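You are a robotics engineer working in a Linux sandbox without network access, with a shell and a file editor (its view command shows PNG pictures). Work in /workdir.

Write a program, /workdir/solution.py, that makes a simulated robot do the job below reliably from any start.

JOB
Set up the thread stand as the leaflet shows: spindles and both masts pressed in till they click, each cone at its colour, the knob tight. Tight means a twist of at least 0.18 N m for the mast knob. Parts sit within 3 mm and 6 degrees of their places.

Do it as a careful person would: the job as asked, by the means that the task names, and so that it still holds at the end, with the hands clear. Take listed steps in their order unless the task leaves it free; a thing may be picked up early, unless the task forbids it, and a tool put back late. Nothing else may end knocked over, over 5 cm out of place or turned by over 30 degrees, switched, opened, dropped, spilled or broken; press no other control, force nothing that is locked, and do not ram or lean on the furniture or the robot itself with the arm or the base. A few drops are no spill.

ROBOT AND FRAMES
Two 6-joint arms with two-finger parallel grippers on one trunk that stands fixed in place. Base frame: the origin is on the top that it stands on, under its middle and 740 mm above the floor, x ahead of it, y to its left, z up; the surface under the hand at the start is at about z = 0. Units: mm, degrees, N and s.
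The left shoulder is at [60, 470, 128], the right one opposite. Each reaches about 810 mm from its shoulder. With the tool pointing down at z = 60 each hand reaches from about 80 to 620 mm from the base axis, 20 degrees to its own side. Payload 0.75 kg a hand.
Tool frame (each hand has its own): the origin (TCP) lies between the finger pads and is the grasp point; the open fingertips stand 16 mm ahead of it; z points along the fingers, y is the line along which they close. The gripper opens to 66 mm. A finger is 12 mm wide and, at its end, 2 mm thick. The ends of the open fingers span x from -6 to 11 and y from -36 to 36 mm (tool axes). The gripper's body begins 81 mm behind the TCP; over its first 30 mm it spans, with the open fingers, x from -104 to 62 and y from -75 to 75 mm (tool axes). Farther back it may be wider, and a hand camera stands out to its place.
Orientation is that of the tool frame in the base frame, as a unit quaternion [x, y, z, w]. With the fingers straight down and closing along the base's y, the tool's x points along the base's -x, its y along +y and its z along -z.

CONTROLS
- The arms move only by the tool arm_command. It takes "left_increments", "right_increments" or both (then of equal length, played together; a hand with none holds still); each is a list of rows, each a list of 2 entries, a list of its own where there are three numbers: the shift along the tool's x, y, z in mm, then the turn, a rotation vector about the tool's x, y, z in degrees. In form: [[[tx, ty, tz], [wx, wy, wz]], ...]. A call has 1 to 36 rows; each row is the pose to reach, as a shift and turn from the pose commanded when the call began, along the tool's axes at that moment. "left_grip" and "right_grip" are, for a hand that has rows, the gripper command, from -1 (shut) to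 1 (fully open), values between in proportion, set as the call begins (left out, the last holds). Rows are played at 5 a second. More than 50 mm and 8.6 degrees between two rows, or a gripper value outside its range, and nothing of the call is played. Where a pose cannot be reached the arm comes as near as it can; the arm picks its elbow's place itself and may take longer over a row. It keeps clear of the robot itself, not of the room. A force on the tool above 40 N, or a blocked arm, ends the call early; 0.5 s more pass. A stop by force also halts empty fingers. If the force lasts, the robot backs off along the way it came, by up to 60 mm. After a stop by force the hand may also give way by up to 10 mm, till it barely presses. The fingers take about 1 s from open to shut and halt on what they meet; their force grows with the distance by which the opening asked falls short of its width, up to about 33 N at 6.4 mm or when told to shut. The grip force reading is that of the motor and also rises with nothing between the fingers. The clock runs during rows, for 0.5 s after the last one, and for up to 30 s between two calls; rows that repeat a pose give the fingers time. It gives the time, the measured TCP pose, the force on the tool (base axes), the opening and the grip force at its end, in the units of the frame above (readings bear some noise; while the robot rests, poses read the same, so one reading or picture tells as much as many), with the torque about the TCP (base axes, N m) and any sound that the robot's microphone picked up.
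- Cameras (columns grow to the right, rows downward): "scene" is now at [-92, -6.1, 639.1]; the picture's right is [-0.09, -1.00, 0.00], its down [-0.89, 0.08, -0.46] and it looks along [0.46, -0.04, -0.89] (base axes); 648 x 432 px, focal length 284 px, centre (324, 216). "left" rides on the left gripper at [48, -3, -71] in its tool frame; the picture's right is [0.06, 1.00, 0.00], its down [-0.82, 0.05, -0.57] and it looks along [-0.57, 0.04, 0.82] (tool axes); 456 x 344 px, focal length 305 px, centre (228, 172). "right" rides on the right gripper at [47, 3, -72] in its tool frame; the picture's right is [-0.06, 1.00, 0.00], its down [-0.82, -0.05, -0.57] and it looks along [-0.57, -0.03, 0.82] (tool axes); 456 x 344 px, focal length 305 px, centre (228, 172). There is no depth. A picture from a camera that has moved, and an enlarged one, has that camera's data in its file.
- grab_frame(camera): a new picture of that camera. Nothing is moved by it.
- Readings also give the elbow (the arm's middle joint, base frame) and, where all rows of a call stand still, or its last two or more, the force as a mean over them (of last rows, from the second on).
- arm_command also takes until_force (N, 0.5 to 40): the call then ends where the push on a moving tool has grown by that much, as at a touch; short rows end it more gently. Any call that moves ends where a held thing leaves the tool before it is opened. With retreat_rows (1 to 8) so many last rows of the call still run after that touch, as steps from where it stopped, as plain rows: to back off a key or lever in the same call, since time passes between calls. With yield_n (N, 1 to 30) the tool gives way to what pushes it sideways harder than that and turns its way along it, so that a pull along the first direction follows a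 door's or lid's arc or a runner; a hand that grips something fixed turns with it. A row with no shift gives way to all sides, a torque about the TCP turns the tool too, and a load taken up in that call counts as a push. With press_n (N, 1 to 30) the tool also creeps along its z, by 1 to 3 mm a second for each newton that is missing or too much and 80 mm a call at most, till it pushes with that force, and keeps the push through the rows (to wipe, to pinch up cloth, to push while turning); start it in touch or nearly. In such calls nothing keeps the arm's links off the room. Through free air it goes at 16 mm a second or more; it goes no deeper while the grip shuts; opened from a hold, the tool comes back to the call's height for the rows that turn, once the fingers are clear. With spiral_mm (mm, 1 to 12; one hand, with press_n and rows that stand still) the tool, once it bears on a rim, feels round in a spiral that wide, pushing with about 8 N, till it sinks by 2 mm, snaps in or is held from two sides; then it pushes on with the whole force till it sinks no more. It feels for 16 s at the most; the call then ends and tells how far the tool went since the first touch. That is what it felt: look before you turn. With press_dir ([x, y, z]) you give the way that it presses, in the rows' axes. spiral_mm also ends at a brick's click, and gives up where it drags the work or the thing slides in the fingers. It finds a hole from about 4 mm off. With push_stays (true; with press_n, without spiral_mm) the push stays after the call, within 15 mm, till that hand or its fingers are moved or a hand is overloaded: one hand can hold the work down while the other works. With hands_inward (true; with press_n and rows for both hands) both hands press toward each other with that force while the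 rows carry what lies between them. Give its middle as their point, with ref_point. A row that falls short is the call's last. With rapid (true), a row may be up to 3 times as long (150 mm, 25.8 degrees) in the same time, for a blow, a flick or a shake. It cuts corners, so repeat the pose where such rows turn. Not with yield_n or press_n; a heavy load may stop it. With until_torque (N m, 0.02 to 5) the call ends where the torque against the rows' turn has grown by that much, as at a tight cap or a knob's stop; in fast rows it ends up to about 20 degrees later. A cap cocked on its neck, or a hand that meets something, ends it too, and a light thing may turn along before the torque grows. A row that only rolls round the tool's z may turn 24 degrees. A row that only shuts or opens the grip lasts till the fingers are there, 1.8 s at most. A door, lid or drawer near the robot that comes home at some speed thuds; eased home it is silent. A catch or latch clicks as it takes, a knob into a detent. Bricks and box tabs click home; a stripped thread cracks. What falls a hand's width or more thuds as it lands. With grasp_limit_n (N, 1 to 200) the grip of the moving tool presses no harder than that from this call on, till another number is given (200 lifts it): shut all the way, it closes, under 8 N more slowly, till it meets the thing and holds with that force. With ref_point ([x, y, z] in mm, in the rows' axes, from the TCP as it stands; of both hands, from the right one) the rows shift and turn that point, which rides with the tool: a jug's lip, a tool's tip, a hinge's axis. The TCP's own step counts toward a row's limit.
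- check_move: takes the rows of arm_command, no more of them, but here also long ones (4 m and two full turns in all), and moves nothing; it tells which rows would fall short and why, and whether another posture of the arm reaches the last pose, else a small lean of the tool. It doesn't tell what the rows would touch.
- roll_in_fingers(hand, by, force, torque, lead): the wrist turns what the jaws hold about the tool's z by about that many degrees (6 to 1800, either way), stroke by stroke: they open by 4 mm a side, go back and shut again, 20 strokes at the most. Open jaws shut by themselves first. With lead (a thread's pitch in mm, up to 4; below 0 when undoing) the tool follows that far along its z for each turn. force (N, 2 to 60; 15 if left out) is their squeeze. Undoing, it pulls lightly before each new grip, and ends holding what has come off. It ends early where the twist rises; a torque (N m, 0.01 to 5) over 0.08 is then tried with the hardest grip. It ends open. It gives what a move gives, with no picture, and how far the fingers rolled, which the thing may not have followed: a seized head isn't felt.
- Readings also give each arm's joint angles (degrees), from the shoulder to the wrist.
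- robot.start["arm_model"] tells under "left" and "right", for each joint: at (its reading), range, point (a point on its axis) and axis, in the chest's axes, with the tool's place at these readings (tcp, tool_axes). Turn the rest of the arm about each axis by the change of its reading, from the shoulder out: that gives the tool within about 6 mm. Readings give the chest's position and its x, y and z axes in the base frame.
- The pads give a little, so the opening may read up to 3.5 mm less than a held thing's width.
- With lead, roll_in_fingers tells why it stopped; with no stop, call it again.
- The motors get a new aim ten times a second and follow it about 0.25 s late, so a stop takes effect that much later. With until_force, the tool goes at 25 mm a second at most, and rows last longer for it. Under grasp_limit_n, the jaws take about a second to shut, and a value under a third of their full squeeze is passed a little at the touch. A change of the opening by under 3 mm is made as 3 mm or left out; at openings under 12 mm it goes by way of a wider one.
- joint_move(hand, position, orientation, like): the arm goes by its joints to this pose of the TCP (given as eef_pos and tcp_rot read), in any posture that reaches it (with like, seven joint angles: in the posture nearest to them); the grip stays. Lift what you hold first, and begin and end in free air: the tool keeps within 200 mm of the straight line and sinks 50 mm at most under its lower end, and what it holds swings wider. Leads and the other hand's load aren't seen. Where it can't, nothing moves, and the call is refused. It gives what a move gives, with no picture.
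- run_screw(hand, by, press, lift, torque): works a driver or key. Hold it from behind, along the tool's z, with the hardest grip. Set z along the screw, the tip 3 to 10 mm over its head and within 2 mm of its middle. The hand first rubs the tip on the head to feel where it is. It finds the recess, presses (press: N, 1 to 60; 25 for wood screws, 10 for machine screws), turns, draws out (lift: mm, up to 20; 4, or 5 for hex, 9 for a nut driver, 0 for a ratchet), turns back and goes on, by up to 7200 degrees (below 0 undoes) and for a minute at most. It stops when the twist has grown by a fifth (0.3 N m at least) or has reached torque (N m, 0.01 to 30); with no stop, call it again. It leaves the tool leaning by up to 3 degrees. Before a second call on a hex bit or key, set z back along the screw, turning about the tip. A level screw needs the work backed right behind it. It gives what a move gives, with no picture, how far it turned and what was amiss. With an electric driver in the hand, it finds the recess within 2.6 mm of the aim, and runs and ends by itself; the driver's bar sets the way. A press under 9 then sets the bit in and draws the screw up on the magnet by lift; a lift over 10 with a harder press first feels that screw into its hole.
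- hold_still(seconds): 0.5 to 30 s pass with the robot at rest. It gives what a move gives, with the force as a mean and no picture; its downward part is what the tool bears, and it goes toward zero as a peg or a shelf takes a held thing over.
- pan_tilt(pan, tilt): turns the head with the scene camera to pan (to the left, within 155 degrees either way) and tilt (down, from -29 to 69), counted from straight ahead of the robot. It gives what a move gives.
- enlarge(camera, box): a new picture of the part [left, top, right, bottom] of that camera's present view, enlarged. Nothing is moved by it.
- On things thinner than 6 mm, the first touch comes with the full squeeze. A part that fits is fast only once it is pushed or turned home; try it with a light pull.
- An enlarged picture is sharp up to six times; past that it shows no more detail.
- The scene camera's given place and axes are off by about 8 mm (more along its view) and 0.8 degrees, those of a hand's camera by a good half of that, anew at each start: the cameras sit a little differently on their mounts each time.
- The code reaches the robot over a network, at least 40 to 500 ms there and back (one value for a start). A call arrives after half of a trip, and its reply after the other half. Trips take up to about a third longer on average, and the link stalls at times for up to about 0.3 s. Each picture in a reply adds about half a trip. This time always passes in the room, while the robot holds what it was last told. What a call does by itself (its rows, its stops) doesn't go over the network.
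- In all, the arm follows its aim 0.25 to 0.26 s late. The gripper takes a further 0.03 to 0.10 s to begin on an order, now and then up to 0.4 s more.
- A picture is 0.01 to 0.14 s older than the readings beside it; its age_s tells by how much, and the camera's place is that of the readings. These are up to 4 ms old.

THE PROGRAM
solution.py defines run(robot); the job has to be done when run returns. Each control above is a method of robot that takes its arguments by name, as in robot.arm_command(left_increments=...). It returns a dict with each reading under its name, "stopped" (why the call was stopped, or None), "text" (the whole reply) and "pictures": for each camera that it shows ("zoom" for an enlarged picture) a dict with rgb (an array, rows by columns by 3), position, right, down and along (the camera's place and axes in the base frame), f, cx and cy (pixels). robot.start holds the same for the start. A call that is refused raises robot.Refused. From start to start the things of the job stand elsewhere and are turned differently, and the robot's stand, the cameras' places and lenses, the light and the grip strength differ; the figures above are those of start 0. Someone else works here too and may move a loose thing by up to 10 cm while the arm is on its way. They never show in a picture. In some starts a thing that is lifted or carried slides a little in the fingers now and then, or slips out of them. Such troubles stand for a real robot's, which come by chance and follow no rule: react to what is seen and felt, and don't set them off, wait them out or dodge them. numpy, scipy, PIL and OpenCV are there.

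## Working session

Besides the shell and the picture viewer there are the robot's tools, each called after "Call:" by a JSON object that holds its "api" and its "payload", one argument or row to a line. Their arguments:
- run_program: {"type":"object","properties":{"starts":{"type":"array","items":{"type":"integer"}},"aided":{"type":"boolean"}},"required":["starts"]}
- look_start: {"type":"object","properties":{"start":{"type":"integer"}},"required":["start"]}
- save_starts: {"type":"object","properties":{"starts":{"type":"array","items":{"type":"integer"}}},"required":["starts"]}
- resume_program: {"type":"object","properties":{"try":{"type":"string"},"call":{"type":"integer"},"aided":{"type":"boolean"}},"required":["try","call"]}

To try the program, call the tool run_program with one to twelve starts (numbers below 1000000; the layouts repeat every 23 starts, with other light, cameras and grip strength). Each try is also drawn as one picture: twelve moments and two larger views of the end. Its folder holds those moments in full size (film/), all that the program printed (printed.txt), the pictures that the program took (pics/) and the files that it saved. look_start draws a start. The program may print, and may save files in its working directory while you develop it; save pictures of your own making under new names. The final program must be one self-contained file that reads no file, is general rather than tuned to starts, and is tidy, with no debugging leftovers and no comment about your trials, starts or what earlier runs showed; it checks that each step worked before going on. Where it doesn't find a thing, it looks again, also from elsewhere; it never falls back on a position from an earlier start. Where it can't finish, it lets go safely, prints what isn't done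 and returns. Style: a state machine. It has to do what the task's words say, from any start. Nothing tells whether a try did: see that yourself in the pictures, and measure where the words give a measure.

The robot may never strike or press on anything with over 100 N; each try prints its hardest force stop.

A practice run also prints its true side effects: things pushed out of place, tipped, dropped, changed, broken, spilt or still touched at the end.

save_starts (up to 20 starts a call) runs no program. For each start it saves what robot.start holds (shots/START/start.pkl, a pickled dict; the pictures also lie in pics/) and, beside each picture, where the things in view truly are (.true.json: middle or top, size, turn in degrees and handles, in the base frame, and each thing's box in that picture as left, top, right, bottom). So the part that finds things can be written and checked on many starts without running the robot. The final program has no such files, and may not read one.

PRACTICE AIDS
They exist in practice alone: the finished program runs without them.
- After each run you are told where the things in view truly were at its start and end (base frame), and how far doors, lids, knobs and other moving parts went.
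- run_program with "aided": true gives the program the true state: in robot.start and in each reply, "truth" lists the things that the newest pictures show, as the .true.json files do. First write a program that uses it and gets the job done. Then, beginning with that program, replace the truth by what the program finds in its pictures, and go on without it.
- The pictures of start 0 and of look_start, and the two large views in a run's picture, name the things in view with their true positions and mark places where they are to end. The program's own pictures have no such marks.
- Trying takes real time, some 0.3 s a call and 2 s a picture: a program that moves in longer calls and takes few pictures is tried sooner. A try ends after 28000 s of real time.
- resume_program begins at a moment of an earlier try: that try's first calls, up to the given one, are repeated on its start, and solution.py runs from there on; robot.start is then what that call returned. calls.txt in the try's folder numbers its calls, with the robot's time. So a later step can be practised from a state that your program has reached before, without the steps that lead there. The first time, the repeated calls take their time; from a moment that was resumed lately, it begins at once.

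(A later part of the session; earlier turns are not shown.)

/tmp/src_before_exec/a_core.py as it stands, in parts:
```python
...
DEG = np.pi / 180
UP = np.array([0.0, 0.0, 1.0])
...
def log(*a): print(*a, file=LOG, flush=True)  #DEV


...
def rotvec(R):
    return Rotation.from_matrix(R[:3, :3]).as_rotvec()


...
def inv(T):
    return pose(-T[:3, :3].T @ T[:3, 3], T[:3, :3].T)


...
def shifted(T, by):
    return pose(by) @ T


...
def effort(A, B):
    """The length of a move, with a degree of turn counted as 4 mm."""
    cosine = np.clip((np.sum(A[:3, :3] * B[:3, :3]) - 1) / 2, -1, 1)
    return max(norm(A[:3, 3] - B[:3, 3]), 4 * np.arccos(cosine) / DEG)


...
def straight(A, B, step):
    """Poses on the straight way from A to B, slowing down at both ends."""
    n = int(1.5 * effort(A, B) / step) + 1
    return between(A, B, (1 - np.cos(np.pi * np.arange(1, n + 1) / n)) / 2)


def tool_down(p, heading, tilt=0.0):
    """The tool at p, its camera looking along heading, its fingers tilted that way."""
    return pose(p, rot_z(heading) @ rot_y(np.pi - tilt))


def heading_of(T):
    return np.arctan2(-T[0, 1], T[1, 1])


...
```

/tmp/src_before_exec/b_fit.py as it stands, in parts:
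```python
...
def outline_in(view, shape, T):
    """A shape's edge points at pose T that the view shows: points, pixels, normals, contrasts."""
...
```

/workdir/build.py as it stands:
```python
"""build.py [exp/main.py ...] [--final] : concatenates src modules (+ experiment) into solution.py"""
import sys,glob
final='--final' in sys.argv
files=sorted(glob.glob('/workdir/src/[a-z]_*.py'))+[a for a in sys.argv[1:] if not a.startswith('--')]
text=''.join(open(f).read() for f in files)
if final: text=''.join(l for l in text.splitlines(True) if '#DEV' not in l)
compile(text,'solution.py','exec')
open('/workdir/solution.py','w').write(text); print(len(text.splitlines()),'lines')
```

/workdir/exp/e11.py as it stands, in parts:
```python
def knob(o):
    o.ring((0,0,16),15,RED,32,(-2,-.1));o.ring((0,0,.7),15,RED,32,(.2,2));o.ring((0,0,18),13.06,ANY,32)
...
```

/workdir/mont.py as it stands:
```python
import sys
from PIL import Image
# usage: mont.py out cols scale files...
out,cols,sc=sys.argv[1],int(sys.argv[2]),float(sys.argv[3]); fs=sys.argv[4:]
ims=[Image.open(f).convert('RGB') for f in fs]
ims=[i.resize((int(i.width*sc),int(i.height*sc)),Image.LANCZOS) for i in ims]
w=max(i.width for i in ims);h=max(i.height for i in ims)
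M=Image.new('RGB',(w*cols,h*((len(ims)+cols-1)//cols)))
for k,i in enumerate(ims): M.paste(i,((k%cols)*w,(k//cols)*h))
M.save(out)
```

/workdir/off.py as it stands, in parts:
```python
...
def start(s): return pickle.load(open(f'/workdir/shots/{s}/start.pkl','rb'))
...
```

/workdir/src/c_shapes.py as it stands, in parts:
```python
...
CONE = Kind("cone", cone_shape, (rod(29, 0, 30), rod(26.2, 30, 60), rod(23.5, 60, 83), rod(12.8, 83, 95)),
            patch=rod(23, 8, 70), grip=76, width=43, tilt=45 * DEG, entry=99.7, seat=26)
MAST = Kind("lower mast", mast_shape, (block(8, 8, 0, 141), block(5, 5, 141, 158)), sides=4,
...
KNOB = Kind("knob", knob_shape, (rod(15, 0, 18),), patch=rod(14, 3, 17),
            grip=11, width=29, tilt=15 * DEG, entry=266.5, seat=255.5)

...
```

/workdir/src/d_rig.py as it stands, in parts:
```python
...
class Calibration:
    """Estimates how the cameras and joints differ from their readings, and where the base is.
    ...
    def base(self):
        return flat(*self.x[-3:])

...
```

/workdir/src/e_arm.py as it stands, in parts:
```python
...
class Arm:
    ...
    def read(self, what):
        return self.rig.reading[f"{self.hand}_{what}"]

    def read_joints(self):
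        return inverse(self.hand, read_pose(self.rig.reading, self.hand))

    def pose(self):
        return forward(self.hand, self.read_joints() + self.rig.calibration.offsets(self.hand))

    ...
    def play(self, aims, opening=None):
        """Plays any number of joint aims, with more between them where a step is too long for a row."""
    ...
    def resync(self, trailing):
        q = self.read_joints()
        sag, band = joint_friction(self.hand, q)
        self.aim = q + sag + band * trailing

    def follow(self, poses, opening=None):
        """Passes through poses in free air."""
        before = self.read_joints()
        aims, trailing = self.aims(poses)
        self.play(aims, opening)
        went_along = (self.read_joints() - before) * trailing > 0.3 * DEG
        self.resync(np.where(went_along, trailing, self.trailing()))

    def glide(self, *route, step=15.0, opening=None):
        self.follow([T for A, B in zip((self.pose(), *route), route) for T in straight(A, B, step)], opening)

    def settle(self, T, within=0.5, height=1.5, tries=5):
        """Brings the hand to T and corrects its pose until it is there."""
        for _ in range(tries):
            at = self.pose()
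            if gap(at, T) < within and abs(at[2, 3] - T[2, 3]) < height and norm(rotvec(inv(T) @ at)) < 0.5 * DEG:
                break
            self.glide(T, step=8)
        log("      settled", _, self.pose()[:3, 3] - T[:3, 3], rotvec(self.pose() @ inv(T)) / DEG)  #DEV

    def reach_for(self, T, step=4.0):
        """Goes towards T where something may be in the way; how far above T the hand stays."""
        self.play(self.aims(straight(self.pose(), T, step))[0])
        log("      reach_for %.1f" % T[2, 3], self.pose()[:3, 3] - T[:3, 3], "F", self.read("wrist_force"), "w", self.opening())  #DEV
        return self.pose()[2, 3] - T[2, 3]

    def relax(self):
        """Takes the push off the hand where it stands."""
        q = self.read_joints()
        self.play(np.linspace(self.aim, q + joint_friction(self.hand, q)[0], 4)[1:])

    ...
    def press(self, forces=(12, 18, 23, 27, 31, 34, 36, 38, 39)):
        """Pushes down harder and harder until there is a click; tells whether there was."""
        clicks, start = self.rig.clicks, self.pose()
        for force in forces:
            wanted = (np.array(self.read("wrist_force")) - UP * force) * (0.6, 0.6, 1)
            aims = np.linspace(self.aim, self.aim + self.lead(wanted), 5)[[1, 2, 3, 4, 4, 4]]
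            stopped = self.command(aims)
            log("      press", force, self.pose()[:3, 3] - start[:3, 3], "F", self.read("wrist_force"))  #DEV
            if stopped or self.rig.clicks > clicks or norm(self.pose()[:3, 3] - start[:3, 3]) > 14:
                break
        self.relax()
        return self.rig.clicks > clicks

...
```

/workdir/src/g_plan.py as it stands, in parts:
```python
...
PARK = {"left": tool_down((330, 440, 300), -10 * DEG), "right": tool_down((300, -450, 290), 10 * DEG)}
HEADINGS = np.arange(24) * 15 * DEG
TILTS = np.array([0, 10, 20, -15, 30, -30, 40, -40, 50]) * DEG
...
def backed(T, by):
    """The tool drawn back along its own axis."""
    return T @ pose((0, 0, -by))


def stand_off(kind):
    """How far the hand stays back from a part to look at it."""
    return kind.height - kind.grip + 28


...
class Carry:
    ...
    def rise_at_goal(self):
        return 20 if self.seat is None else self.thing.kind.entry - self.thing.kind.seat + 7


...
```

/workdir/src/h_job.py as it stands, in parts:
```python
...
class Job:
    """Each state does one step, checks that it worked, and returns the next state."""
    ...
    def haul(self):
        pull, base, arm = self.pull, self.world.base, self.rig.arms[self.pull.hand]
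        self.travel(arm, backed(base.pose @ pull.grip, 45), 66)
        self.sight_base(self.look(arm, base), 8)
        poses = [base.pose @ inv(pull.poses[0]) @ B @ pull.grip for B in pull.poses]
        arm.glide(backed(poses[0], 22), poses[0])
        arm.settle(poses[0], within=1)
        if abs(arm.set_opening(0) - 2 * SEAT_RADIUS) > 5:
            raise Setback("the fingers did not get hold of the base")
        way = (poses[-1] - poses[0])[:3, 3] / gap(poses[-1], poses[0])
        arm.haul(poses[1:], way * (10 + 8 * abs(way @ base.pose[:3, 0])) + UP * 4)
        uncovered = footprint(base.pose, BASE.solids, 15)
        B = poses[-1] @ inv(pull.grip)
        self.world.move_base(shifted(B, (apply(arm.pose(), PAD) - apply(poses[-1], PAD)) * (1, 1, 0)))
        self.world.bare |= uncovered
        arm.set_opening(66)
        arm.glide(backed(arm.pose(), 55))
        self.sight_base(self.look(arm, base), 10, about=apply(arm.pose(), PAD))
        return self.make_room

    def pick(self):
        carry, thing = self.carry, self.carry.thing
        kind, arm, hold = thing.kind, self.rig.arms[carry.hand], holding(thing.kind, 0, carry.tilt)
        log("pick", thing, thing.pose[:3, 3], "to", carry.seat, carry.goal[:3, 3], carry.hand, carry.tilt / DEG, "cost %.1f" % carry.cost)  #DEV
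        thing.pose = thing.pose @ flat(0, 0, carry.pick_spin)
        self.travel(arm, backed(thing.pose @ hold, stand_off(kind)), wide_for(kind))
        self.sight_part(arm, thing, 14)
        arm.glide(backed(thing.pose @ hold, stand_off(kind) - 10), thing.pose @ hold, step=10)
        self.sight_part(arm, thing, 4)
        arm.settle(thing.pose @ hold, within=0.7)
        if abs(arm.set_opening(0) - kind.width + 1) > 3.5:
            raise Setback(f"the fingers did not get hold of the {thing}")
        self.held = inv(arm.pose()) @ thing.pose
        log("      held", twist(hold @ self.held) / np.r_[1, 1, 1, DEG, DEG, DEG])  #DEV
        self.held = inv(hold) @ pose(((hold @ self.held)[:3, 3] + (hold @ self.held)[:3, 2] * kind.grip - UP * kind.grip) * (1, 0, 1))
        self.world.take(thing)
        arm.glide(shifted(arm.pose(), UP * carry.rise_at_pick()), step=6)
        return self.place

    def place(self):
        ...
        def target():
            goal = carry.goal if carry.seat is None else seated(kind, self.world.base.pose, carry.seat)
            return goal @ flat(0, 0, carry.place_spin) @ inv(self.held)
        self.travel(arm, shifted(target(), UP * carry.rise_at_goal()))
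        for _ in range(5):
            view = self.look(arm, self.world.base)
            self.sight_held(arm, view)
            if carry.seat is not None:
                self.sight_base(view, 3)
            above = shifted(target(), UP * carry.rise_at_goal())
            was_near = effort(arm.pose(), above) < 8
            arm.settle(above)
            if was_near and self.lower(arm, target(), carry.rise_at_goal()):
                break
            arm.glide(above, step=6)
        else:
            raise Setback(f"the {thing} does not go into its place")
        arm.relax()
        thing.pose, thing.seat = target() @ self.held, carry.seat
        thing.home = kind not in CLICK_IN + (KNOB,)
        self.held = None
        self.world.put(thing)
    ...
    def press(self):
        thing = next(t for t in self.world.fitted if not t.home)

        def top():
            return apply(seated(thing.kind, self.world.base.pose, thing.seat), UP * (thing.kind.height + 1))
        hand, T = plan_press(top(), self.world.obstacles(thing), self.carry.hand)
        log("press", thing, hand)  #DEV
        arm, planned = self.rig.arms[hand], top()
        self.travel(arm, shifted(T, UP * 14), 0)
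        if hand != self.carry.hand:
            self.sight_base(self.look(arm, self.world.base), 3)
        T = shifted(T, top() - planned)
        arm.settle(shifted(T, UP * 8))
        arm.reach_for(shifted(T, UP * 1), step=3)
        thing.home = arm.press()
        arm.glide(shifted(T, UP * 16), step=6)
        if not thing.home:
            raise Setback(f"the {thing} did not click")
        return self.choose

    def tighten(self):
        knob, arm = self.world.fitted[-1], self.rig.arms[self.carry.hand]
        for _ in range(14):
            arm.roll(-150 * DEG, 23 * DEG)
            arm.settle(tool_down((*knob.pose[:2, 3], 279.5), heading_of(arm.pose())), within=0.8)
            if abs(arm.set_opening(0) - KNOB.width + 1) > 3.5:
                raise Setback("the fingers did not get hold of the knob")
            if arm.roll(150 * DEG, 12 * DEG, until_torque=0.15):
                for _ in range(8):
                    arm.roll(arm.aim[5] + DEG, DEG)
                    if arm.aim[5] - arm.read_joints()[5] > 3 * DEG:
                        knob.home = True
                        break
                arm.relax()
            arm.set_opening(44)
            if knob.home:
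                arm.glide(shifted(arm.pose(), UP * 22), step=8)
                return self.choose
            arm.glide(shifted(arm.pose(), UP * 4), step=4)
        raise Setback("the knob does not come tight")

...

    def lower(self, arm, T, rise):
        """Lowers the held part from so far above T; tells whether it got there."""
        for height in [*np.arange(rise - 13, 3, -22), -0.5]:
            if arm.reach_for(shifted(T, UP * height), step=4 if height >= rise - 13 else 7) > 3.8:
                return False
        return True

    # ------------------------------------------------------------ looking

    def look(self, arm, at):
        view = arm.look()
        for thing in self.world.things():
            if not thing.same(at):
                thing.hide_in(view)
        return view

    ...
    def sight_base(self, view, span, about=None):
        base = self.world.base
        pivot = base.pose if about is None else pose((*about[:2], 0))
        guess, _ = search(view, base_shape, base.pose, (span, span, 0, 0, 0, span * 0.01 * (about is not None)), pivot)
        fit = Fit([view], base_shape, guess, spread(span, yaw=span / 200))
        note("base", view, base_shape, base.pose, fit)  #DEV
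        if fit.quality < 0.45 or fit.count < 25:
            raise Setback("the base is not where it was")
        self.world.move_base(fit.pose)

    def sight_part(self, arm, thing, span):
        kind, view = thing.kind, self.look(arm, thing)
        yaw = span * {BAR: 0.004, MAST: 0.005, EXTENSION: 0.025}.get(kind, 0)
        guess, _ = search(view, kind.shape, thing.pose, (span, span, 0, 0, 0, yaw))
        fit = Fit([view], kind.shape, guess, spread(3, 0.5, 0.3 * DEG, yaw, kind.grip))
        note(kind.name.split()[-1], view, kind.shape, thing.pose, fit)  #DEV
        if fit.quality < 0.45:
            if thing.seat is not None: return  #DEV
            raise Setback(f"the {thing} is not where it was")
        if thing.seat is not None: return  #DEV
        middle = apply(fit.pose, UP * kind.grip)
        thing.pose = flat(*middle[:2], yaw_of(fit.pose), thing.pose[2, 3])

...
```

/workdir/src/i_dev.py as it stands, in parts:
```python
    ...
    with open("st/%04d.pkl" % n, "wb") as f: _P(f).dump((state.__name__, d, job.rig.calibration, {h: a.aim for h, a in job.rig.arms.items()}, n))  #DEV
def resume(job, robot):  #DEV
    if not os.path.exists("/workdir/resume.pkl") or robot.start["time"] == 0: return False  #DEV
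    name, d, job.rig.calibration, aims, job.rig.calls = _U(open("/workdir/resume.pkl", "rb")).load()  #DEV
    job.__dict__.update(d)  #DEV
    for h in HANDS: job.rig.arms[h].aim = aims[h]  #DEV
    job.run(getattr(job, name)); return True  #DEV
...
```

```bash
cd /workdir; grep -vE "seen|arm_command \[\]" runs/023_start0/log.txt | cut -c1-190 | sed -n '1,105p'
```

```text
== #0 begin t=0
== #3 survey t=8
base 0.9164788 0.9907120743034056 [300.29 -13.15   3.44]
rack ways [np.float64(0.20042121655618153), np.float64(0.6069046103430016)]
== #9 calibrate t=8
   #11 calib q=0.96 n=273 d [  3.8 -13.3   6.4  -2.   -3.2   1.5] at [289.1 -16.9   6.4]
   #13 calib q=0.96 n=181 d [-0.2 -3.6 -2.7 -1.5  0.2  0.2] at [295.   -1.8  -2.7]
   #15 calib q=1.00 n=137 d [-1.8  0.4 -0.1  0.5 -0.4  0.1] at [298.6  -1.5  -0.1]
   #17 calib q=0.93 n=176 d [ 1.9 -0.8  1.4  0.1 -0.3 -0.1] at [293.8  -5.5   1.4]
   #19 calib q=0.90 n=317 d [-0.2 -0.3 -0.3  0.  -0.1 -0. ] at [292.2  -2.6  -0.3]
   #21 calib q=0.86 n=224 d [ 0.2  0.4 -0.2  0.2  0.1  0. ] at [292.5  -3.1  -0.2]
   #23 calib q=0.96 n=219 d [0.  0.4 0.7 0.  0.5 0. ] at [293.2  -2.8   0.7]
   #11 fingers q=1.00 n=93 d [-0.6 -1.  -0.7 -0.1  0.   0.1] at [-0.6 -1.  -0.7]
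   #27 calib q=0.97 n=269 d [-10.4   8.9   0.4  -0.3   1.4  -2.6] at [300.8   7.    0.4]
   #29 calib q=0.71 n=130 d [-2.  -3.7  5.1 -0.   0.9 -0.5] at [290.2  -0.4   5.1]
   #31 calib q=0.93 n=291 d [-0.1  1.7  0.8 -0.2  0.3  0. ] at [293.7  -3.3   0.8]
   #33 calib q=0.83 n=146 d [ 0.4 -1.1 -0.2 -0.4  0.1  0.3] at [290.2  -4.4  -0.2]
   #35 calib q=0.91 n=200 d [0.1 1.2 0.7 0.  0.2 0. ] at [292.8  -4.2   0.7]
   #37 calib q=0.95 n=183 d [ 0.5 -0.2 -0.6 -0.4  0.   0.1] at [292.   -4.3  -0.6]
   #39 calib q=0.99 n=165 d [ 0.   0.6  0.4 -0.1  0.2  0. ] at [292.4  -4.2   0.4]
   #27 fingers q=1.00 n=95 d [ 1.   0.4  1.1  0.   0.  -0.1] at [1.  0.4 1.1]
calibration [0.4 1.3 2.6 1.1 3.1 2.1 1.4 1.6 2.9 1.6 1.7 2.  2.5 1.2 2.5 1.4 1.9] [291.95  -4.09  -1.57] [-1.26  0.11  0.16  3.55  1.58 -1.25] [ 0.8  -0.08 -0.08 -1.19  1.03 -1.97] [-0.85  1
== #39 choose t=79
== #39 make_room t=79
== #39 haul t=79
   #42 base q=0.78 n=98 d [ 0.9 -0.4  0.   0.   0.   0. ] at [291.6  -5.    0. ]
      settled 1 [-0.82  0.47 -0.66] [0.12 0.03 0.01]
      opening 0 55.8 33.2
      haul [-5.04 -0.13 -1.11] [-0.24 -0.02  0.68 -0.68  0.95  0.27] [3.1, 13.4, 1.4] 56.1
      haul [-2.24 -1.29 -0.67] [-0.33  0.18  0.28 -0.76  1.15  0.55] [4.3, 13.9, 0.3] 55.8
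      haul [0.82 0.43 0.4 ] [-0.2   0.08  0.49 -0.91  0.96  0.98] [4.2, 14.6, 0.2] 55.8
      opening 66 65.7 0.1
   #52 base q=0.92 n=103 d [-1.3 -0.7  0.   0.  -0.  -1.1] at [260.5 -79.7   0. ]
== #52 make_room t=112
== #52 survey t=112
== #59 calibrate t=121
   #61 calib q=0.95 n=227 d [-1.  -0.2 -0.3 -0.4 -0.2 -0.1] at [260.5 -78.7  -0.3]
   #63 calib q=0.89 n=148 d [ 0.2 -0.2  0.7 -0.5 -0.3 -0.1] at [260.5 -78.8   0.7]
   #65 calib q=0.87 n=262 d [ 0.2 -0.5 -0.1  0.2 -0.1 -0. ] at [260.2 -78.8  -0.1]
   #68 calib q=0.98 n=247 d [ 0.5  0.3 -0.1  0.2 -0.   0.1] at [260.8 -79.1  -0.1]
   #70 calib q=0.88 n=273 d [-0.6  0.5 -0.1  0.1  0.2 -0.1] at [261.4 -78.2  -0.1]
   #72 calib q=0.95 n=184 d [ 1.  -0.   1.3 -0.3 -0.1 -0.1] at [260.6 -79.7   1.3]
calibration [0.9 1.2 2.7 1.2 3.  2.  1.6 1.6 3.4 1.7 1.9 1.6 2.6 1.4 2.4 1.6 1.6 0.7 1.9 2.6 1.8 1.  1.8 2.6] [261.14 -78.93  -1.72] [-1.24  0.15  0.12  3.56  1.59 -1.23] [ 0.77 -0.07 -0.08 
== #72 choose t=157
== #72 pick t=157
pick spindle [ 366.12 -269.63   15.  ] to -145.0 [282.95  64.43  12.7 ] right 10.0 cost 0.3
   #74 spindle q=0.81 n=38 d [ 6.5  1.7  0.1 -0.   0.  -0. ] at [ 365.6 -262.9   15.1]
   #76 spindle q=0.55 n=24 d [ 0.4  0.6  0.1  0.1  0.  -0. ] at [ 365.1 -262.5   15.1]
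      settled 3 [-0.29  0.06 -0.11] [-0.21  0.01 -0.22]
      opening 0 10.8 33.1
      held [-0.59 -0.11 -0.67  0.09  0.04  0.23]
== #81 place t=174
   #83 held_spindle q=0.69 n=22 d [-0.4 -0.1  0.5 -0.3  0.5  0. ] at [281.   64.9  39.4]
   #83 base q=0.98 n=50 d [ 0.4 -0.3  0.   0.   0.   0. ] at [260.7 -79.3   0. ]
      settled 4 [-0.35  0.04 -1.24] [-0.    0.06  0.13]
   #90 held_spindle q=0.58 n=18 d [-0.4  0.2  0.   0.1  0.2 -0. ] at [281.7  63.3  30.6]
   #90 base q=0.98 n=52 d [0.  0.1 0.  0.  0.  0. ] at [260.8 -79.3   0. ]
      settled 4 [ 0.27 -0.53  1.6 ] [ 0.01 -0.06 -0.08]
      reach_for 90.7 [-0.17  1.02  0.09] F [0.8, 0.1, 0.3] w 10.8
      reach_for 85.7 [0.11 1.24 0.88] F [1.3, 0.8, 1.8] w 10.8
      opening 31.6 31.8 0.0
   #101 spindle q=0.84 n=42 d [ 1.1  0.1  0.1 -0.   0.1 -0. ] at [282.8  65.1  12.8]
== #101 choose t=200
== #101 press t=200
press spindle right
      settled 4 [-0.44 -0.75 -1.45] [-0.12 -0.02 -0.18]
      reach_for 118.0 [ 0.14 -0.42 -0.66] F [0.8, 1.6, 3.8] w 0.0
      press 12 [ 0.29  0.51 -0.12] F [-0.1, 0.5, 11.2]
      press 18 [ 0.2  -0.29 -0.31] F [1.6, 3.1, 17.9]
      press 23 [-0.3  -0.7  -0.01] F [-0.3, -0.3, 17.4]
      press 27 [-0.28 -2.2  -0.59] F [-0.4, -1.1, 24.5]
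      #113 arm_command ['heard: snap']
      press 31 [-0.09 -1.   -1.4 ] F [0.1, 0.3, 24.7]
== #115 choose t=220
== #115 pick t=220
pick spindle [ 359.34 -307.02   15.  ] to -60.0 [269.76 -19.94  12.7 ] right 10.0 cost 0.1
   #117 spindle q=0.86 n=43 d [-5.   1.8  0.1  0.   0.1  0. ] at [ 359.4 -301.7   15.1]
   #119 spindle q=0.86 n=38 d [ 0.3 -0.4  0.3  0.   0.1  0. ] at [ 359.1 -302.3   15.3]
      settled 0 [0.48 0.04 0.96] [-0.13 -0.09 -0.06]
      opening 0 10.8 33.6
      held [-1.03 -0.34  0.13  0.13  0.29  0.24]
== #121 place t=233
   #123 held_spindle q=0.59 n=19 d [-0.5  0.   0.2  0.2  0.3 -0. ] at [271.2 -20.4  30.2]
   #123 base q=0.93 n=112 d [-0.1  0.3  0.   0.   0.  -0. ] at [261.1 -79.3   0. ]
      settled 2 [ 0.16 -0.15 -0.24] [-0.12 -0.06 -0.16]
      reach_for 90.2 [0.77 0.3  0.75] F [-0.5, 0.5, 0.6] w 10.8
      reach_for 85.2 [0.78 0.33 0.65] F [-0.1, 0.7, 5.5] w 10.8
      opening 31.6 31.8 0.1
   #131 spindle q=0.76 n=38 d [ 0.6  0.4  0.1  0.1  0.1 -0. ] at [270.8 -20.   12.8]
== #131 choose t=249
== #131 press t=249
press spindle right
      settled 4 [0.01 0.18 1.09] [-0.17 -0.1   0.03]
      reach_for 117.7 [ 0.5   1.01 -0.51] F [0.6, -0.3, 1.3] w 0.0
      press 12 [ 1.47  0.82 -0.54] F [0.4, 1.8, 16.2]
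      press 18 [ 1.37  0.41 -0.64] F [1.2, 2.3, 19.0]
      press 23 [ 1.38  0.02 -0.83] F [-0.4, -1.0, 16.8]
      #142 arm_command ['heard: snap']
      press 27 [ 0.27 -0.3  -1.95] F [-1.6, 0.0, 26.1]
== #144 choose t=272
== #144 pick t=272
pick spindle [ 352.57 -344.42   15.  ] to 60.0 [ 252.16 -138.58   12.7 ] right 10.0 cost 0.1
   #146 spindle q=0.88 n=44 d [-4.8  1.7  0.1  0.1  0.1  0. ] at [ 352.5 -339.3   15.1]
   #148 spindle q=0.80 n=36 d [ 0.  -0.4  0.2  0.   0.   0. ] at [ 352.1 -339.6   15.2]
      settled 2 [ 0.44  0.22 -0.13] [ 0.07 -0.1  -0.02]
```

```bash
cd /workdir; grep -vE "seen|arm_command \[\]" runs/023_start0/log.txt | cut -c1-150 | awk '/^pick cone holder/{f=1} f' | (head -24; echo ...; tail -48); ls runs/023_start0 runs/023_start0/dbg | tail -8
```

```text
pick cone holder [ 150.91 -182.01    0.  ] to -145.0 [283.94  63.67  23.2 ] right 10.0 cost 2.2
   #206 holder q=0.80 n=44 d [ 0.5 -1.1 -0.2 -0.  -0.  -0. ] at [ 151.9 -182.7   -0.2]
   #208 holder q=0.80 n=44 d [-0.4  0.1  0.  -0.  -0.   0. ] at [ 151.4 -182.8    0. ]
      settled 2 [-0.43 -0.08  0.48] [-0.    0.22  0.26]
      opening 0 33.9 33.4
      held [ 0.79  0.03 -0.57 -0.18 -0.04 -0.3 ]
== #212 place t=384
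   #214 held_holder q=0.89 n=48 d [ 0.3  0.3 -0.  -0.2  0.  -0. ] at [281.7  65.1 111.1]
   #214 base q=1.00 n=33 d [-0.4 -1.6  0.   0.   0.   0.1] at [260.6 -79.    0. ]
      settled 1 [-0.3   0.02 -0.5 ] [ 0.15 -0.19  0.09]
      reach_for 116.6 [ 0.57 -0.54  0.48] F [0.3, 1.9, 1.2] w 33.9
      reach_for 94.6 [ 0.14 -0.38  4.08] F [1.1, 2.4, 2.3] w 33.9
   #219 held_holder q=0.89 n=48 d [-0.1  0.   0.2 -0.1  0.2 -0. ] at [281.9  63.5 105.1]
   #219 base q=1.00 n=37 d [0.2 0.1 0.  0.  0.  0. ] at [260.7 -79.2   0. ]
      settled 2 [-0.03 -0.13 -1.45] [-0.17  0.18  0.  ]
      reach_for 116.4 [0.45 0.41 1.85] F [1.7, 5.7, -0.3] w 33.9
      reach_for 94.4 [0.31 0.79 2.15] F [0.0, 0.8, 1.9] w 33.9
      reach_for 72.4 [0.46 0.76 1.96] F [0.9, 1.0, 0.8] w 33.9
      reach_for 50.4 [0.49 1.04 2.24] F [-0.2, -1.0, 2.0] w 33.9
      reach_for 45.4 [0.67 1.16 4.23] F [0.8, 3.0, 0.0] w 33.9
   #228 held_holder q=0.89 n=48 d [ 0.2  0.2 -0.4 -0.1  0.1 -0. ] at [282.6  65.4 111.8]
   #228 base q=1.00 n=34 d [-0.  -0.2  0.   0.   0.  -0.1] at [260.5 -79.1   0. ]
      settled 4 [-0.2   0.24 -1.33] [0.07 0.08 0.24]
      reach_for 116.9 [-0.1  -0.42 -0.11] F [2.4, 7.6, 1.0] w 33.9
...
      opening 54 54.0 0.0
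   #288 holder q=0.70 n=19 d [ 0.4  0.4 -0.  -0.  -0.  -0. ] at [ 253.  -138.7   23.2]
== #288 choose t=508
== #288 pick t=508
pick cone holder [ 258.16 -520.36    0.  ] to 145.0 [ 239.64 -222.74   23.2 ] right 0.0 cost 1.8
   #290 holder q=0.87 n=47 d [ 0.1 -0.4  0.1  0.   0.1 -0. ] at [ 257.7 -520.2    0.1]
   #292 holder q=0.80 n=43 d [ 0.2  0.1 -0.2  0.   0.1 -0. ] at [ 257.7 -520.5   -0.2]
      settled 0 [ 0.08  0.4  -0.4 ] [ 0.03 -0.06 -0.02]
      opening 0 34.2 32.4
      held [-0.33  0.53  1.    0.02  0.04  0.17]
== #294 place t=521
   #296 held_holder q=0.84 n=42 d [-0.4 -0.3 -0.2  0.3  0.6 -0. ] at [ 239.2 -222.4  106.9]
   #296 base q=0.98 n=41 d [ 0.2  0.3  0.   0.   0.  -0. ] at [261.8 -79.6   0. ]
      settled 1 [ 0.26 -0.3  -0.4 ] [-0.05 -0.38  0.06]
      reach_for 115.0 [0.81 0.07 0.19] F [0.0, 0.0, 2.1] w 34.2
      reach_for 93.0 [ 0.64 -0.21  0.1 ] F [-1.1, -0.1, 2.1] w 34.2
      reach_for 71.0 [ 0.12 -0.17 -0.55] F [-0.4, -0.4, 1.8] w 34.2
      reach_for 49.0 [ 0.46 -0.22  0.07] F [-0.3, -1.8, 2.2] w 34.2
      reach_for 44.0 [ 0.42 -0.09  0.56] F [-2.3, -2.8, 2.8] w 34.2
      opening 54 54.3 0.0
   #306 holder q=0.74 n=20 d [ 0.4  0.4 -0.   0.  -0.   0. ] at [ 240.4 -223.    23.2]
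== #306 choose t=542
== #306 pick t=542
pick yellow cone [155.09 338.92   0.  ] to None [105.  30.   0.] left -40.0 cost 1.8
   #309 cone q=0.72 n=68 d [ 2.7  1.  -0.1 -0.1 -0.1  0. ] at [157.5 340.6  -0.1]
   #311 cone q=0.91 n=90 d [ 0.1 -0.4 -0.1 -0.1 -0.1  0. ] at [157.6 340.2  -0.1]
      settled 3 [ 0.31 -0.19 -0.56] [-0.17 -0.   -0.13]
      opening 0 44.7 32.8
      held [-1.18  0.71  0.46 -0.03  0.16  0.57]
== #316 place t=560
   #318 held_cone q=0.94 n=82 d [ 1.  -0.6  0.9  0.4 -0.6  0. ] at [105.8  29.5  24.1]
      settled 4 [ 0.45 -0.32 -0.12] [ 0.07  0.01 -0.05]
      reach_for 86.8 [ 1.56 -1.52  0.83] F [0.4, -0.3, 1.6] w 44.7
      reach_for 79.3 [ 1.61 -1.97  1.38] F [1.0, -0.7, 2.1] w 44.7
      opening 62 61.8 0.0
   #329 cone q=0.85 n=82 d [-1.3 -3.  -0.1  0.2 -0.  -0. ] at [105.4  26.8  -0.1]
== #329 choose t=578
== #329 pick t=578
pick purple cone [340.23 403.27   0.  ] to 60.0 [ 252.68 -138.93   26.  ] left 29.999999999999996 cost 1.7
   #332 cone q=0.88 n=69 d [ 1.4  1.5 -0.2  0.1  0.  -0. ] at [342.2 402.8  -0.2]
   #334 cone q=0.67 n=52 d [-1.2 -0.4 -0.   0.1  0.  -0. ] at [341.1 403.6  -0. ]
      settled 2 [ 0.1  -0.13 -1.09] [-0.12  0.15  0.09]
      opening 0 44.4 33.1
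      held [ 0.47  0.81  1.87  0.41 -0.14 -0.09]
== #338 place t=596
   #341 held_cone q=0.73 n=53 d [-1.   0.4  0.3  0.3  0.3 -0. ] at [ 252.3 -135.6  107.8]
   #341 base q=0.00 n=0 d [0. 0. 0. 0. 0. 0.] at [261.8 -79.6   0. ]
SETBACK place the base is not where it was
0332_cone.jpg
0332_cone.npz
0334_cone.jpg
0334_cone.npz
0341_base.jpg
0341_base.npz
0341_held_cone.jpg
0341_held_cone.npz
```

```bash
cd /workdir; cat > dm.py <<'EOF'
"""dm.py run cols scale numbers/prefixes... -> view/m.png"""
import sys,glob,subprocess
run=sorted(glob.glob('runs/'+sys.argv[1]+'*'))[-1] if '_' not in sys.argv[1] else 'runs/'+sys.argv[1]
fs=[]
for a in sys.argv[4:]:
    n,_,t=a.partition('_'); fs+=sorted(glob.glob(f'{run}/dbg/{int(n):04d}_{t}*.jpg'))
subprocess.run(['python3','mont.py','view/m.png',sys.argv[2],sys.argv[3]]+fs)
EOF
python3 dm.py 023 3 1 76 83 214 334 341 311
```

```text
(no output)
```

View /workdir/view/m.png

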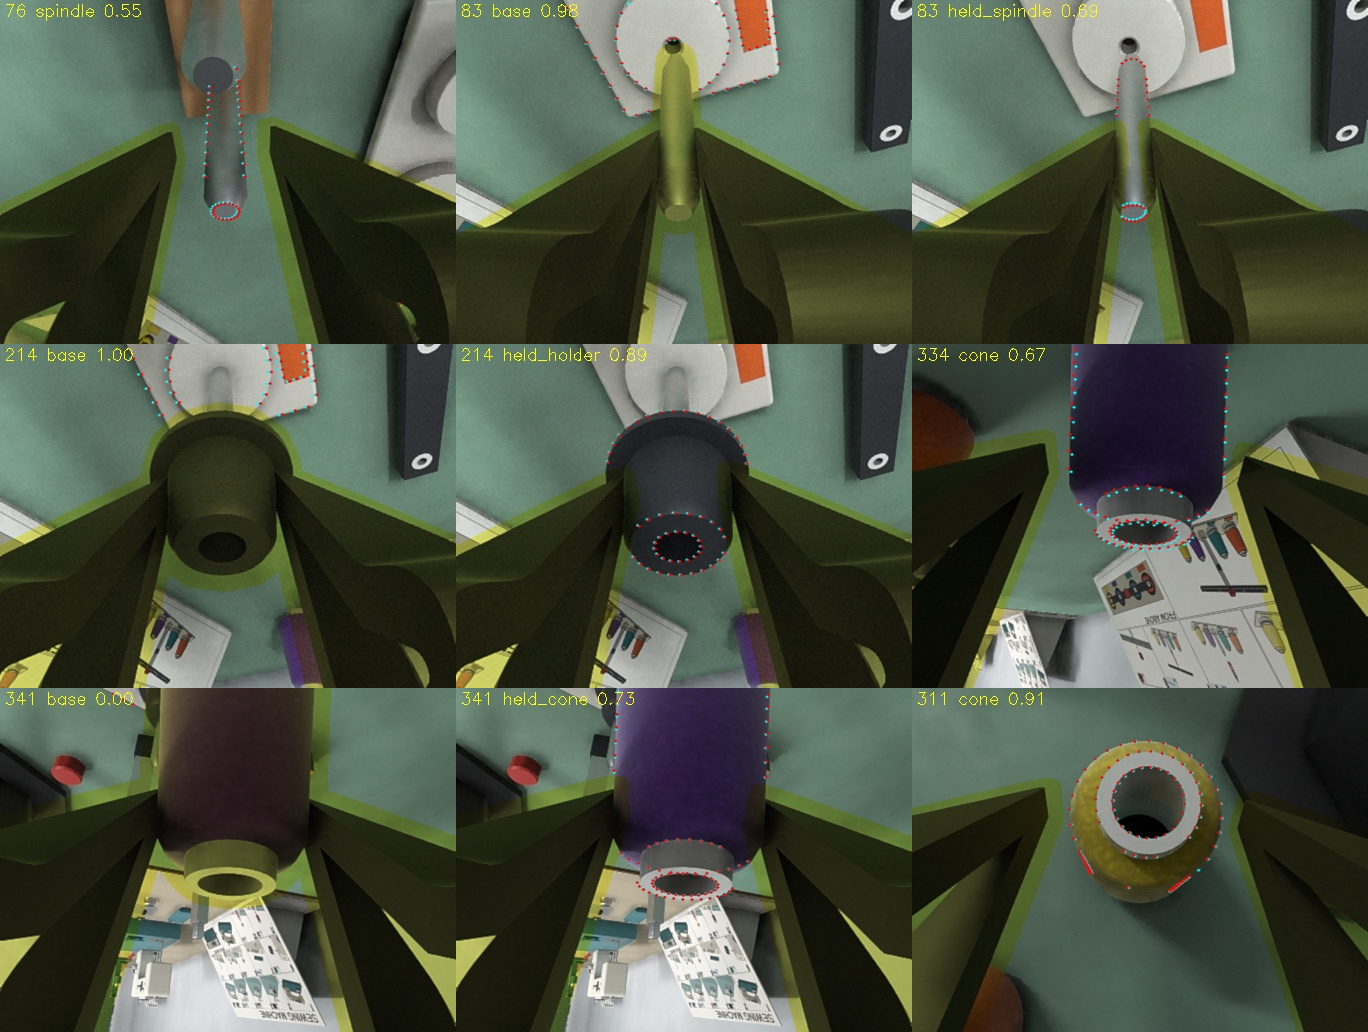

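```bash
cd /workdir; python3 - <<'EOF'
s=open('src/e_arm.py').read()
a=s.index("    def follow(self"); b=s.index("    def relax(self")
s=s[:a]+'''    def glide(self, *route, step=15.0, opening=None):
        """Goes through the poses of a route in straight lines."""
        poses = [T for A, B in zip((self.pose(), *route), route) for T in straight(A, B, step)]
        before = self.read_joints()
        aims, trailing = self.aims(poses)
        self.play(aims, opening)
        went_along = (self.read_joints() - before) * trailing > 0.05 * DEG
        self.resync(np.where(went_along, trailing, self.trailing()))
        if step < 15: log("      glide", self.pose()[:3, 3] - poses[-1][:3, 3], (rotvec(self.pose() @ inv(poses[-1])) / DEG).round(1), "z %.1f" % poses[-1][2, 3], self.read("wrist_force"))  #DEV

    def ease(self, T, hops, back=UP):
        """Comes to T from one side in hops, each of which corrects the error of the one before."""
        for hop in hops:
            self.glide(shifted(T, back * hop), step=6)

'''+s[b:]
s=s.replace('''            wanted = (np.array(self.read("wrist_force")) - UP * force) * (0.6, 0.6, 1)
''','''            strayed = (self.pose() - start)[:3, 3]
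            wanted = (np.array(self.read("wrist_force")) - UP * force) * (0.4, 0.4, 1) - strayed * (1, 1, 0)
''')
open('src/e_arm.py','w').write(s)

s=open('src/h_job.py').read()
s=s.replace('''        arm.glide(backed(poses[0], 22), poses[0])
        arm.settle(poses[0], within=1)
''','''        arm.ease(poses[0], (24, 14, 0), -poses[0][:3, 2])
''')
s=s.replace('''        arm.glide(backed(thing.pose @ hold, stand_off(kind) - 10), thing.pose @ hold, step=10)
        self.sight_part(arm, thing, 4)
        arm.settle(thing.pose @ hold, within=0.7)
''','''        arm.glide(backed(thing.pose @ hold, stand_off(kind) - 10), backed(thing.pose @ hold, 9), step=10)
        self.sight_part(arm, thing, 4)
        arm.ease(thing.pose @ hold, (4, 0), -arm.pose()[:3, 2])
''')
s=s.replace('''            was_near = effort(arm.pose(), above) < 8
            arm.settle(above)
            if was_near and self.lower(arm, target(), carry.rise_at_goal()):
''','''            if effort(arm.pose(), above) < 10 and self.lower(arm, target(), carry.rise_at_goal() - HOVER):
''')
s=s.replace('''        arm.settle(shifted(T, UP * 8))
        arm.reach_for(shifted(T, UP * 1), step=3)
''','''        arm.ease(T, (8, 4, 0))
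''')
s=s.replace('''            arm.settle(tool_down((*knob.pose[:2, 3], 279.5), heading_of(arm.pose())), within=0.8)
''','''            arm.ease(tool_down((*knob.pose[:2, 3], 279.5), heading_of(arm.pose())), (2.5, 0))
''').replace("arm.glide(shifted(arm.pose(), UP * 4), step=4)","arm.glide(shifted(arm.pose(), UP * 6), step=6)")
a=s.index("    def lower(self"); b=s.index("    # ------------------------------------------------------------ looking")
s=s[:a]+'''    def lower(self, arm, T, entry):
        """Lowers the held part to T; tells whether it got there. It enters its place so far above."""
        arm.ease(T, (entry + 8, entry + 3))
        for height in [*np.arange(entry - 5, 2, -25), -0.5]:
            arm.ease(T, [height])
            if arm.pose()[2, 3] - T[2, 3] - height > 3.2:
                return False
        return True

'''+s[b:]
s=s.replace('''        pivot = base.pose if about''','''        if len(outline_in(view, base_shape, base.pose)[0]) < 30:
            return
        pivot = base.pose if about''').replace("if fit.quality < 0.45 or fit.count < 25:","if fit.quality < 0.45:")
open('src/h_job.py','w').write(s)
s=open('src/g_plan.py').read()
s=s.replace("return 20 if self.seat is None else self.thing.kind.entry - self.thing.kind.seat + 7","return HOVER + (0 if self.seat is None else self.thing.kind.entry - self.thing.kind.seat)")
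s=s.replace("HEADINGS = ","HOVER = 14.0                        # how far above its place a carried part waits for a last look\nHEADINGS = ",1)
open('src/g_plan.py','w').write(s)
s=open('src/c_shapes.py').read()
s=s.replace("entry=266.5, seat=255.5)","entry=266.5, seat=261)").replace("grip=76, width=43","grip=76, width=45")
open('src/c_shapes.py','w').write(s)
EOF
python3 build.py; ls runs/023_start0/st | tail -3; cp runs/023_start0/st/0329.pkl resume.pkl
```

```text
1902 lines
0316.pkl
0329.pkl
0338.pkl
```

Call:
{"api": "resume_program", "payload": {
  "try": "023_start0",
  "call": 329
}}

```text
start 0: the program crashed; ended at 578 s after 0 calls; force stops 0; side effects: none; picture: runs/024_start0/film.png
truly, at the start (base frame, mm): thread stand base middle [294.0, -5.0, 20.0], turned -90.0 degrees; cone holder middle [444.0, -402.0, 16.0], turned 111.0 degrees; overlock cone middle [271.0, 283.0, 48.0], turned -175.0 degrees; cone holder middle [156.0, -182.0, 16.0], turned -148.0 degrees; overlock cone middle [40.0, 164.0, 48.0], turned -158.0 degrees; cone holder middle [509.0, -138.0, 16.0], turned 128.0 degrees; overlock cone middle [347.0, 401.0, 48.0], turned -19.0 degrees; cone holder middle [261.0, -520.0, 16.0], turned 113.0 degrees; overlock cone middle [163.0, 339.0, 48.0], turned -9.0 degrees; thread guide bar middle [175.0, 41.0, 7.0], turned 85.0 degrees; spindle middle [370.0, -265.0, 59.0], turned -100.0 degrees; spindle middle [363.0, -302.0, 59.0], turned -100.0 degrees; spindle middle [356.0, -340.0, 59.0], turned -100.0 degrees; spindle middle [349.0, -377.0, 59.0], turned -100.0 degrees; lower mast middle [342.0, -416.0, 83.0], turned -100.0 degrees; mast extension middle [240.0, -306.0, 58.0], turned -77.0 degrees
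truly, at the end (base frame, mm): thread stand base middle [263.0, -79.0, 20.0], turned -99.0 degrees; cone holder middle [257.0, -139.0, 39.0], turned 162.0 degrees; overlock cone middle [271.0, 283.0, 48.0], turned -175.0 degrees; overlock cone middle [40.0, 164.0, 48.0], turned -158.0 degrees; cone holder middle [276.0, -20.0, 39.0], turned 164.0 degrees; overlock cone middle [347.0, 401.0, 48.0], turned -19.0 degrees; cone holder middle [244.0, -222.0, 39.0], turned 179.0 degrees; overlock cone middle [112.0, 25.0, 48.0], turned 7.0 degrees; thread guide bar middle [175.0, 41.0, 7.0], turned 85.0 degrees; spindle middle [276.0, -20.0, 56.0], turned -69.0 degrees; spindle middle [257.0, -139.0, 56.0], turned -69.0 degrees; spindle middle [244.0, -223.0, 56.0], turned -53.0 degrees; lower mast middle [341.0, -417.0, 83.0], turned -100.0 degrees; mast extension middle [240.0, -306.0, 58.0], turned -77.0 degrees; mast knob middle [168.0, -374.0, 9.0], turned 88.0 degrees; spindle block middle [354.0, -342.0, 13.0], turned -100.0 degrees
Traceback (most recent call last):
  File "solution.py", line 1865, in run
    job = Job(robot)
  File "solution.py", line 1566, in __init__
    self.rig, self.world = Rig(robot), World()
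                           ~~~^^^^^^^
  File "solution.py", line 706, in __init__
    self.calibration = Calibration(robot.start)
                       ~~~~~~~~~~~^^^^^^^^^^^^^
  File "solution.py", line 637, in __init__
    self.reported_mount = {hand: inv(read_pose(start, hand)) @ View(start["pictures"][hand], hand).reported
                                                                    ~~~~~~~~~~~~~~~~~^^^^^^
KeyError: 'right'
```

```bash
cd /workdir; python3 - <<'EOF'
s=open('src/i_dev.py').read()
s=s.replace('''def resume(job, robot):  #DEV
    if not os.path.exists("/workdir/resume.pkl") or robot.start["time"] == 0: return False  #DEV
''','''def resume(robot):  #DEV
    if not os.path.exists("/workdir/resume.pkl") or robot.start["time"] == 0: return False  #DEV
    Calibration.__init__ = lambda *a: None; job = Job(robot)  #DEV
''')
open('src/i_dev.py','w').write(s)
s=open('src/h_job.py').read()
s=s.replace('''    job = Job(robot)
    if resume(job, robot): return  #DEV
''','''    if resume(robot): return  #DEV
    job = Job(robot)
''')
open('src/h_job.py','w').write(s)
EOF
python3 build.py
```

```text
1903 lines
```

Call:
{"api": "resume_program", "payload": {
  "try": "023_start0",
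  "call": 329
}}

```text
start 0: the program ran to its end; ended at 884 s after 174 calls; force stops 0; side effects: none; picture: runs/025_start0/film.png
truly, at the start (base frame, mm): thread stand base middle [294.0, -5.0, 20.0], turned -90.0 degrees; cone holder middle [444.0, -402.0, 16.0], turned 111.0 degrees; overlock cone middle [271.0, 283.0, 48.0], turned -175.0 degrees; cone holder middle [156.0, -182.0, 16.0], turned -148.0 degrees; overlock cone middle [40.0, 164.0, 48.0], turned -158.0 degrees; cone holder middle [509.0, -138.0, 16.0], turned 128.0 degrees; overlock cone middle [347.0, 401.0, 48.0], turned -19.0 degrees; cone holder middle [261.0, -520.0, 16.0], turned 113.0 degrees; overlock cone middle [163.0, 339.0, 48.0], turned -9.0 degrees; thread guide bar middle [175.0, 41.0, 7.0], turned 85.0 degrees; spindle middle [370.0, -265.0, 59.0], turned -100.0 degrees; spindle middle [363.0, -302.0, 59.0], turned -100.0 degrees; spindle middle [356.0, -340.0, 59.0], turned -100.0 degrees; spindle middle [349.0, -377.0, 59.0], turned -100.0 degrees; lower mast middle [342.0, -416.0, 83.0], turned -100.0 degrees; mast extension middle [240.0, -306.0, 58.0], turned -77.0 degrees
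truly, at the end (base frame, mm): thread stand base middle [263.0, -79.0, 20.0], turned -99.0 degrees; overlock cone middle [289.0, 62.0, 75.0], turned -138.0 degrees; overlock cone middle [277.0, -22.0, 75.0], turned -47.0 degrees; overlock cone middle [257.0, -140.0, 75.0], turned -27.0 degrees; overlock cone middle [245.0, -224.0, 75.0], turned -17.0 degrees; thread guide bar middle [267.0, -79.0, 248.0], turned 81.0 degrees; lower mast middle [267.0, -80.0, 90.0], turned -9.0 degrees; mast extension middle [267.0, -80.0, 209.0], turned -99.0 degrees; mast knob middle [168.0, -374.0, 9.0], turned 88.0 degrees; spindle block middle [354.0, -342.0, 13.0], turned -100.0 degrees; leaflet middle [576.0, 204.0, 133.0], turned -80.0 degrees
pick: the fingers did not get hold of the knob
Not done: 1 x knob
```

```bash
cd /workdir; grep -vE "seen|arm_command \[\]" runs/025_start0/log.txt | cut -c1-130 | (head -28; echo ...; awk '/^pick lower mast/{f=1} f' | grep -vE "^== .*choose" )
```

```text
== #329 pick t=578
pick purple cone [340.23 403.27   0.  ] to 60.0 [ 252.68 -138.93   26.  ] left 29.999999999999996 cost 1.7
   #332 cone q=0.86 n=66 d [ 1.2  1.5 -0.2  0.1  0.  -0. ] at [342.1 402.9  -0.2]
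      glide [-0.05 -0.94 -0.41] [-0.5  0.1 -0.6] z 92.8 [0.4, 0.4, 1.2]
   #334 cone q=0.87 n=68 d [-0.4 -0.   0.   0.1  0.  -0. ] at [341.8 403.2   0. ]
      glide [-0.09  0.15  0.54] [0.5 0.2 0.3] z 88.5 [0.6, 0.0, 1.2]
      glide [ 0.16 -0.75 -0.8 ] [-0.2  0.2 -0. ] z 85.0 [0.4, 0.5, 1.7]
      opening 0 44.4 32.9
      held [-0.87  1.4   1.78  0.22  0.09  0.2 ]
      glide [-2.37  0.2  -1.17] [ 0.2  0.2 -0.2] z 103.3 [0.0, -0.9, -4.3]
== #338 place t=596
   #341 held_cone q=0.70 n=51 d [-0.8  1.1  0.2  0.5  0.1 -0. ] at [ 257.6 -136.8  116. ]
      glide [-0.81 -0.48  0.87] [-0.2 -0.2  0.2] z 190.8 [2.7, -6.2, 1.4]
      glide [ 0.72  0.41 -0.7 ] [-0.2 -0.   0.1] z 185.8 [2.1, -7.9, 1.9]
      glide [-0.52  0.32  4.13] [-0.1 -0.2 -0.2] z 177.8 [0.8, -3.1, -0.7]
      glide [-0.95  0.26 -3.69] [ 0.1  0.1 -0.1] z 196.8 [-3.0, 7.3, -2.5]
   #346 held_cone q=0.71 n=52 d [ 0.3  0.  -0.3 -0.1  0.1 -0. ] at [ 251.7 -138.7  109.7]
      glide [ 0.84 -0.44  0.01] [0.1 0.  0.2] z 191.1 [3.0, -8.7, 2.6]
      glide [0.06 0.25 1.23] [ 0.1 -0.1  0.1] z 186.1 [3.1, -8.7, 0.6]
      glide [-0.57 -0.81 -1.01] [-0.5  0.  -0.2] z 178.1 [2.8, -8.9, 1.2]
      glide [ 0.84 -0.44  3.17] [-0.3 -0.1 -0. ] z 153.1 [2.9, -4.8, 0.7]
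      glide [-1.6   1.54 -4.76] [ 1.   0.  -0.3] z 128.1 [-2.0, 4.8, -0.5]
      glide [ 0.42 -0.53  3.21] [-0.5  0.3  0.1] z 108.9 [0.4, 1.9, 3.2]
      glide [-0.23  1.08 -0.82] [ 0.3 -0.3  0. ] z 197.1 [-1.6, 7.4, -3.0]
   #354 held_cone q=0.70 n=51 d [-0.9 -0.1 -0.2  0.   1.1 -0. ] at [ 252.4 -136.6  112.7]
      glide [ 0.25 -1.18 -1.23] [-0.2  0.2  0.2] z 191.3 [2.1, -8.5, 2.0]
      glide [0.37 0.19 1.29] [-0.2 -0.2 -0.2] z 186.3 [1.2, -3.8, -1.3]
      glide [ 0.39  0.83 -0.02] [0.3 0.1 0.2] z 178.3 [1.6, -5.7, 0.8]
...
```

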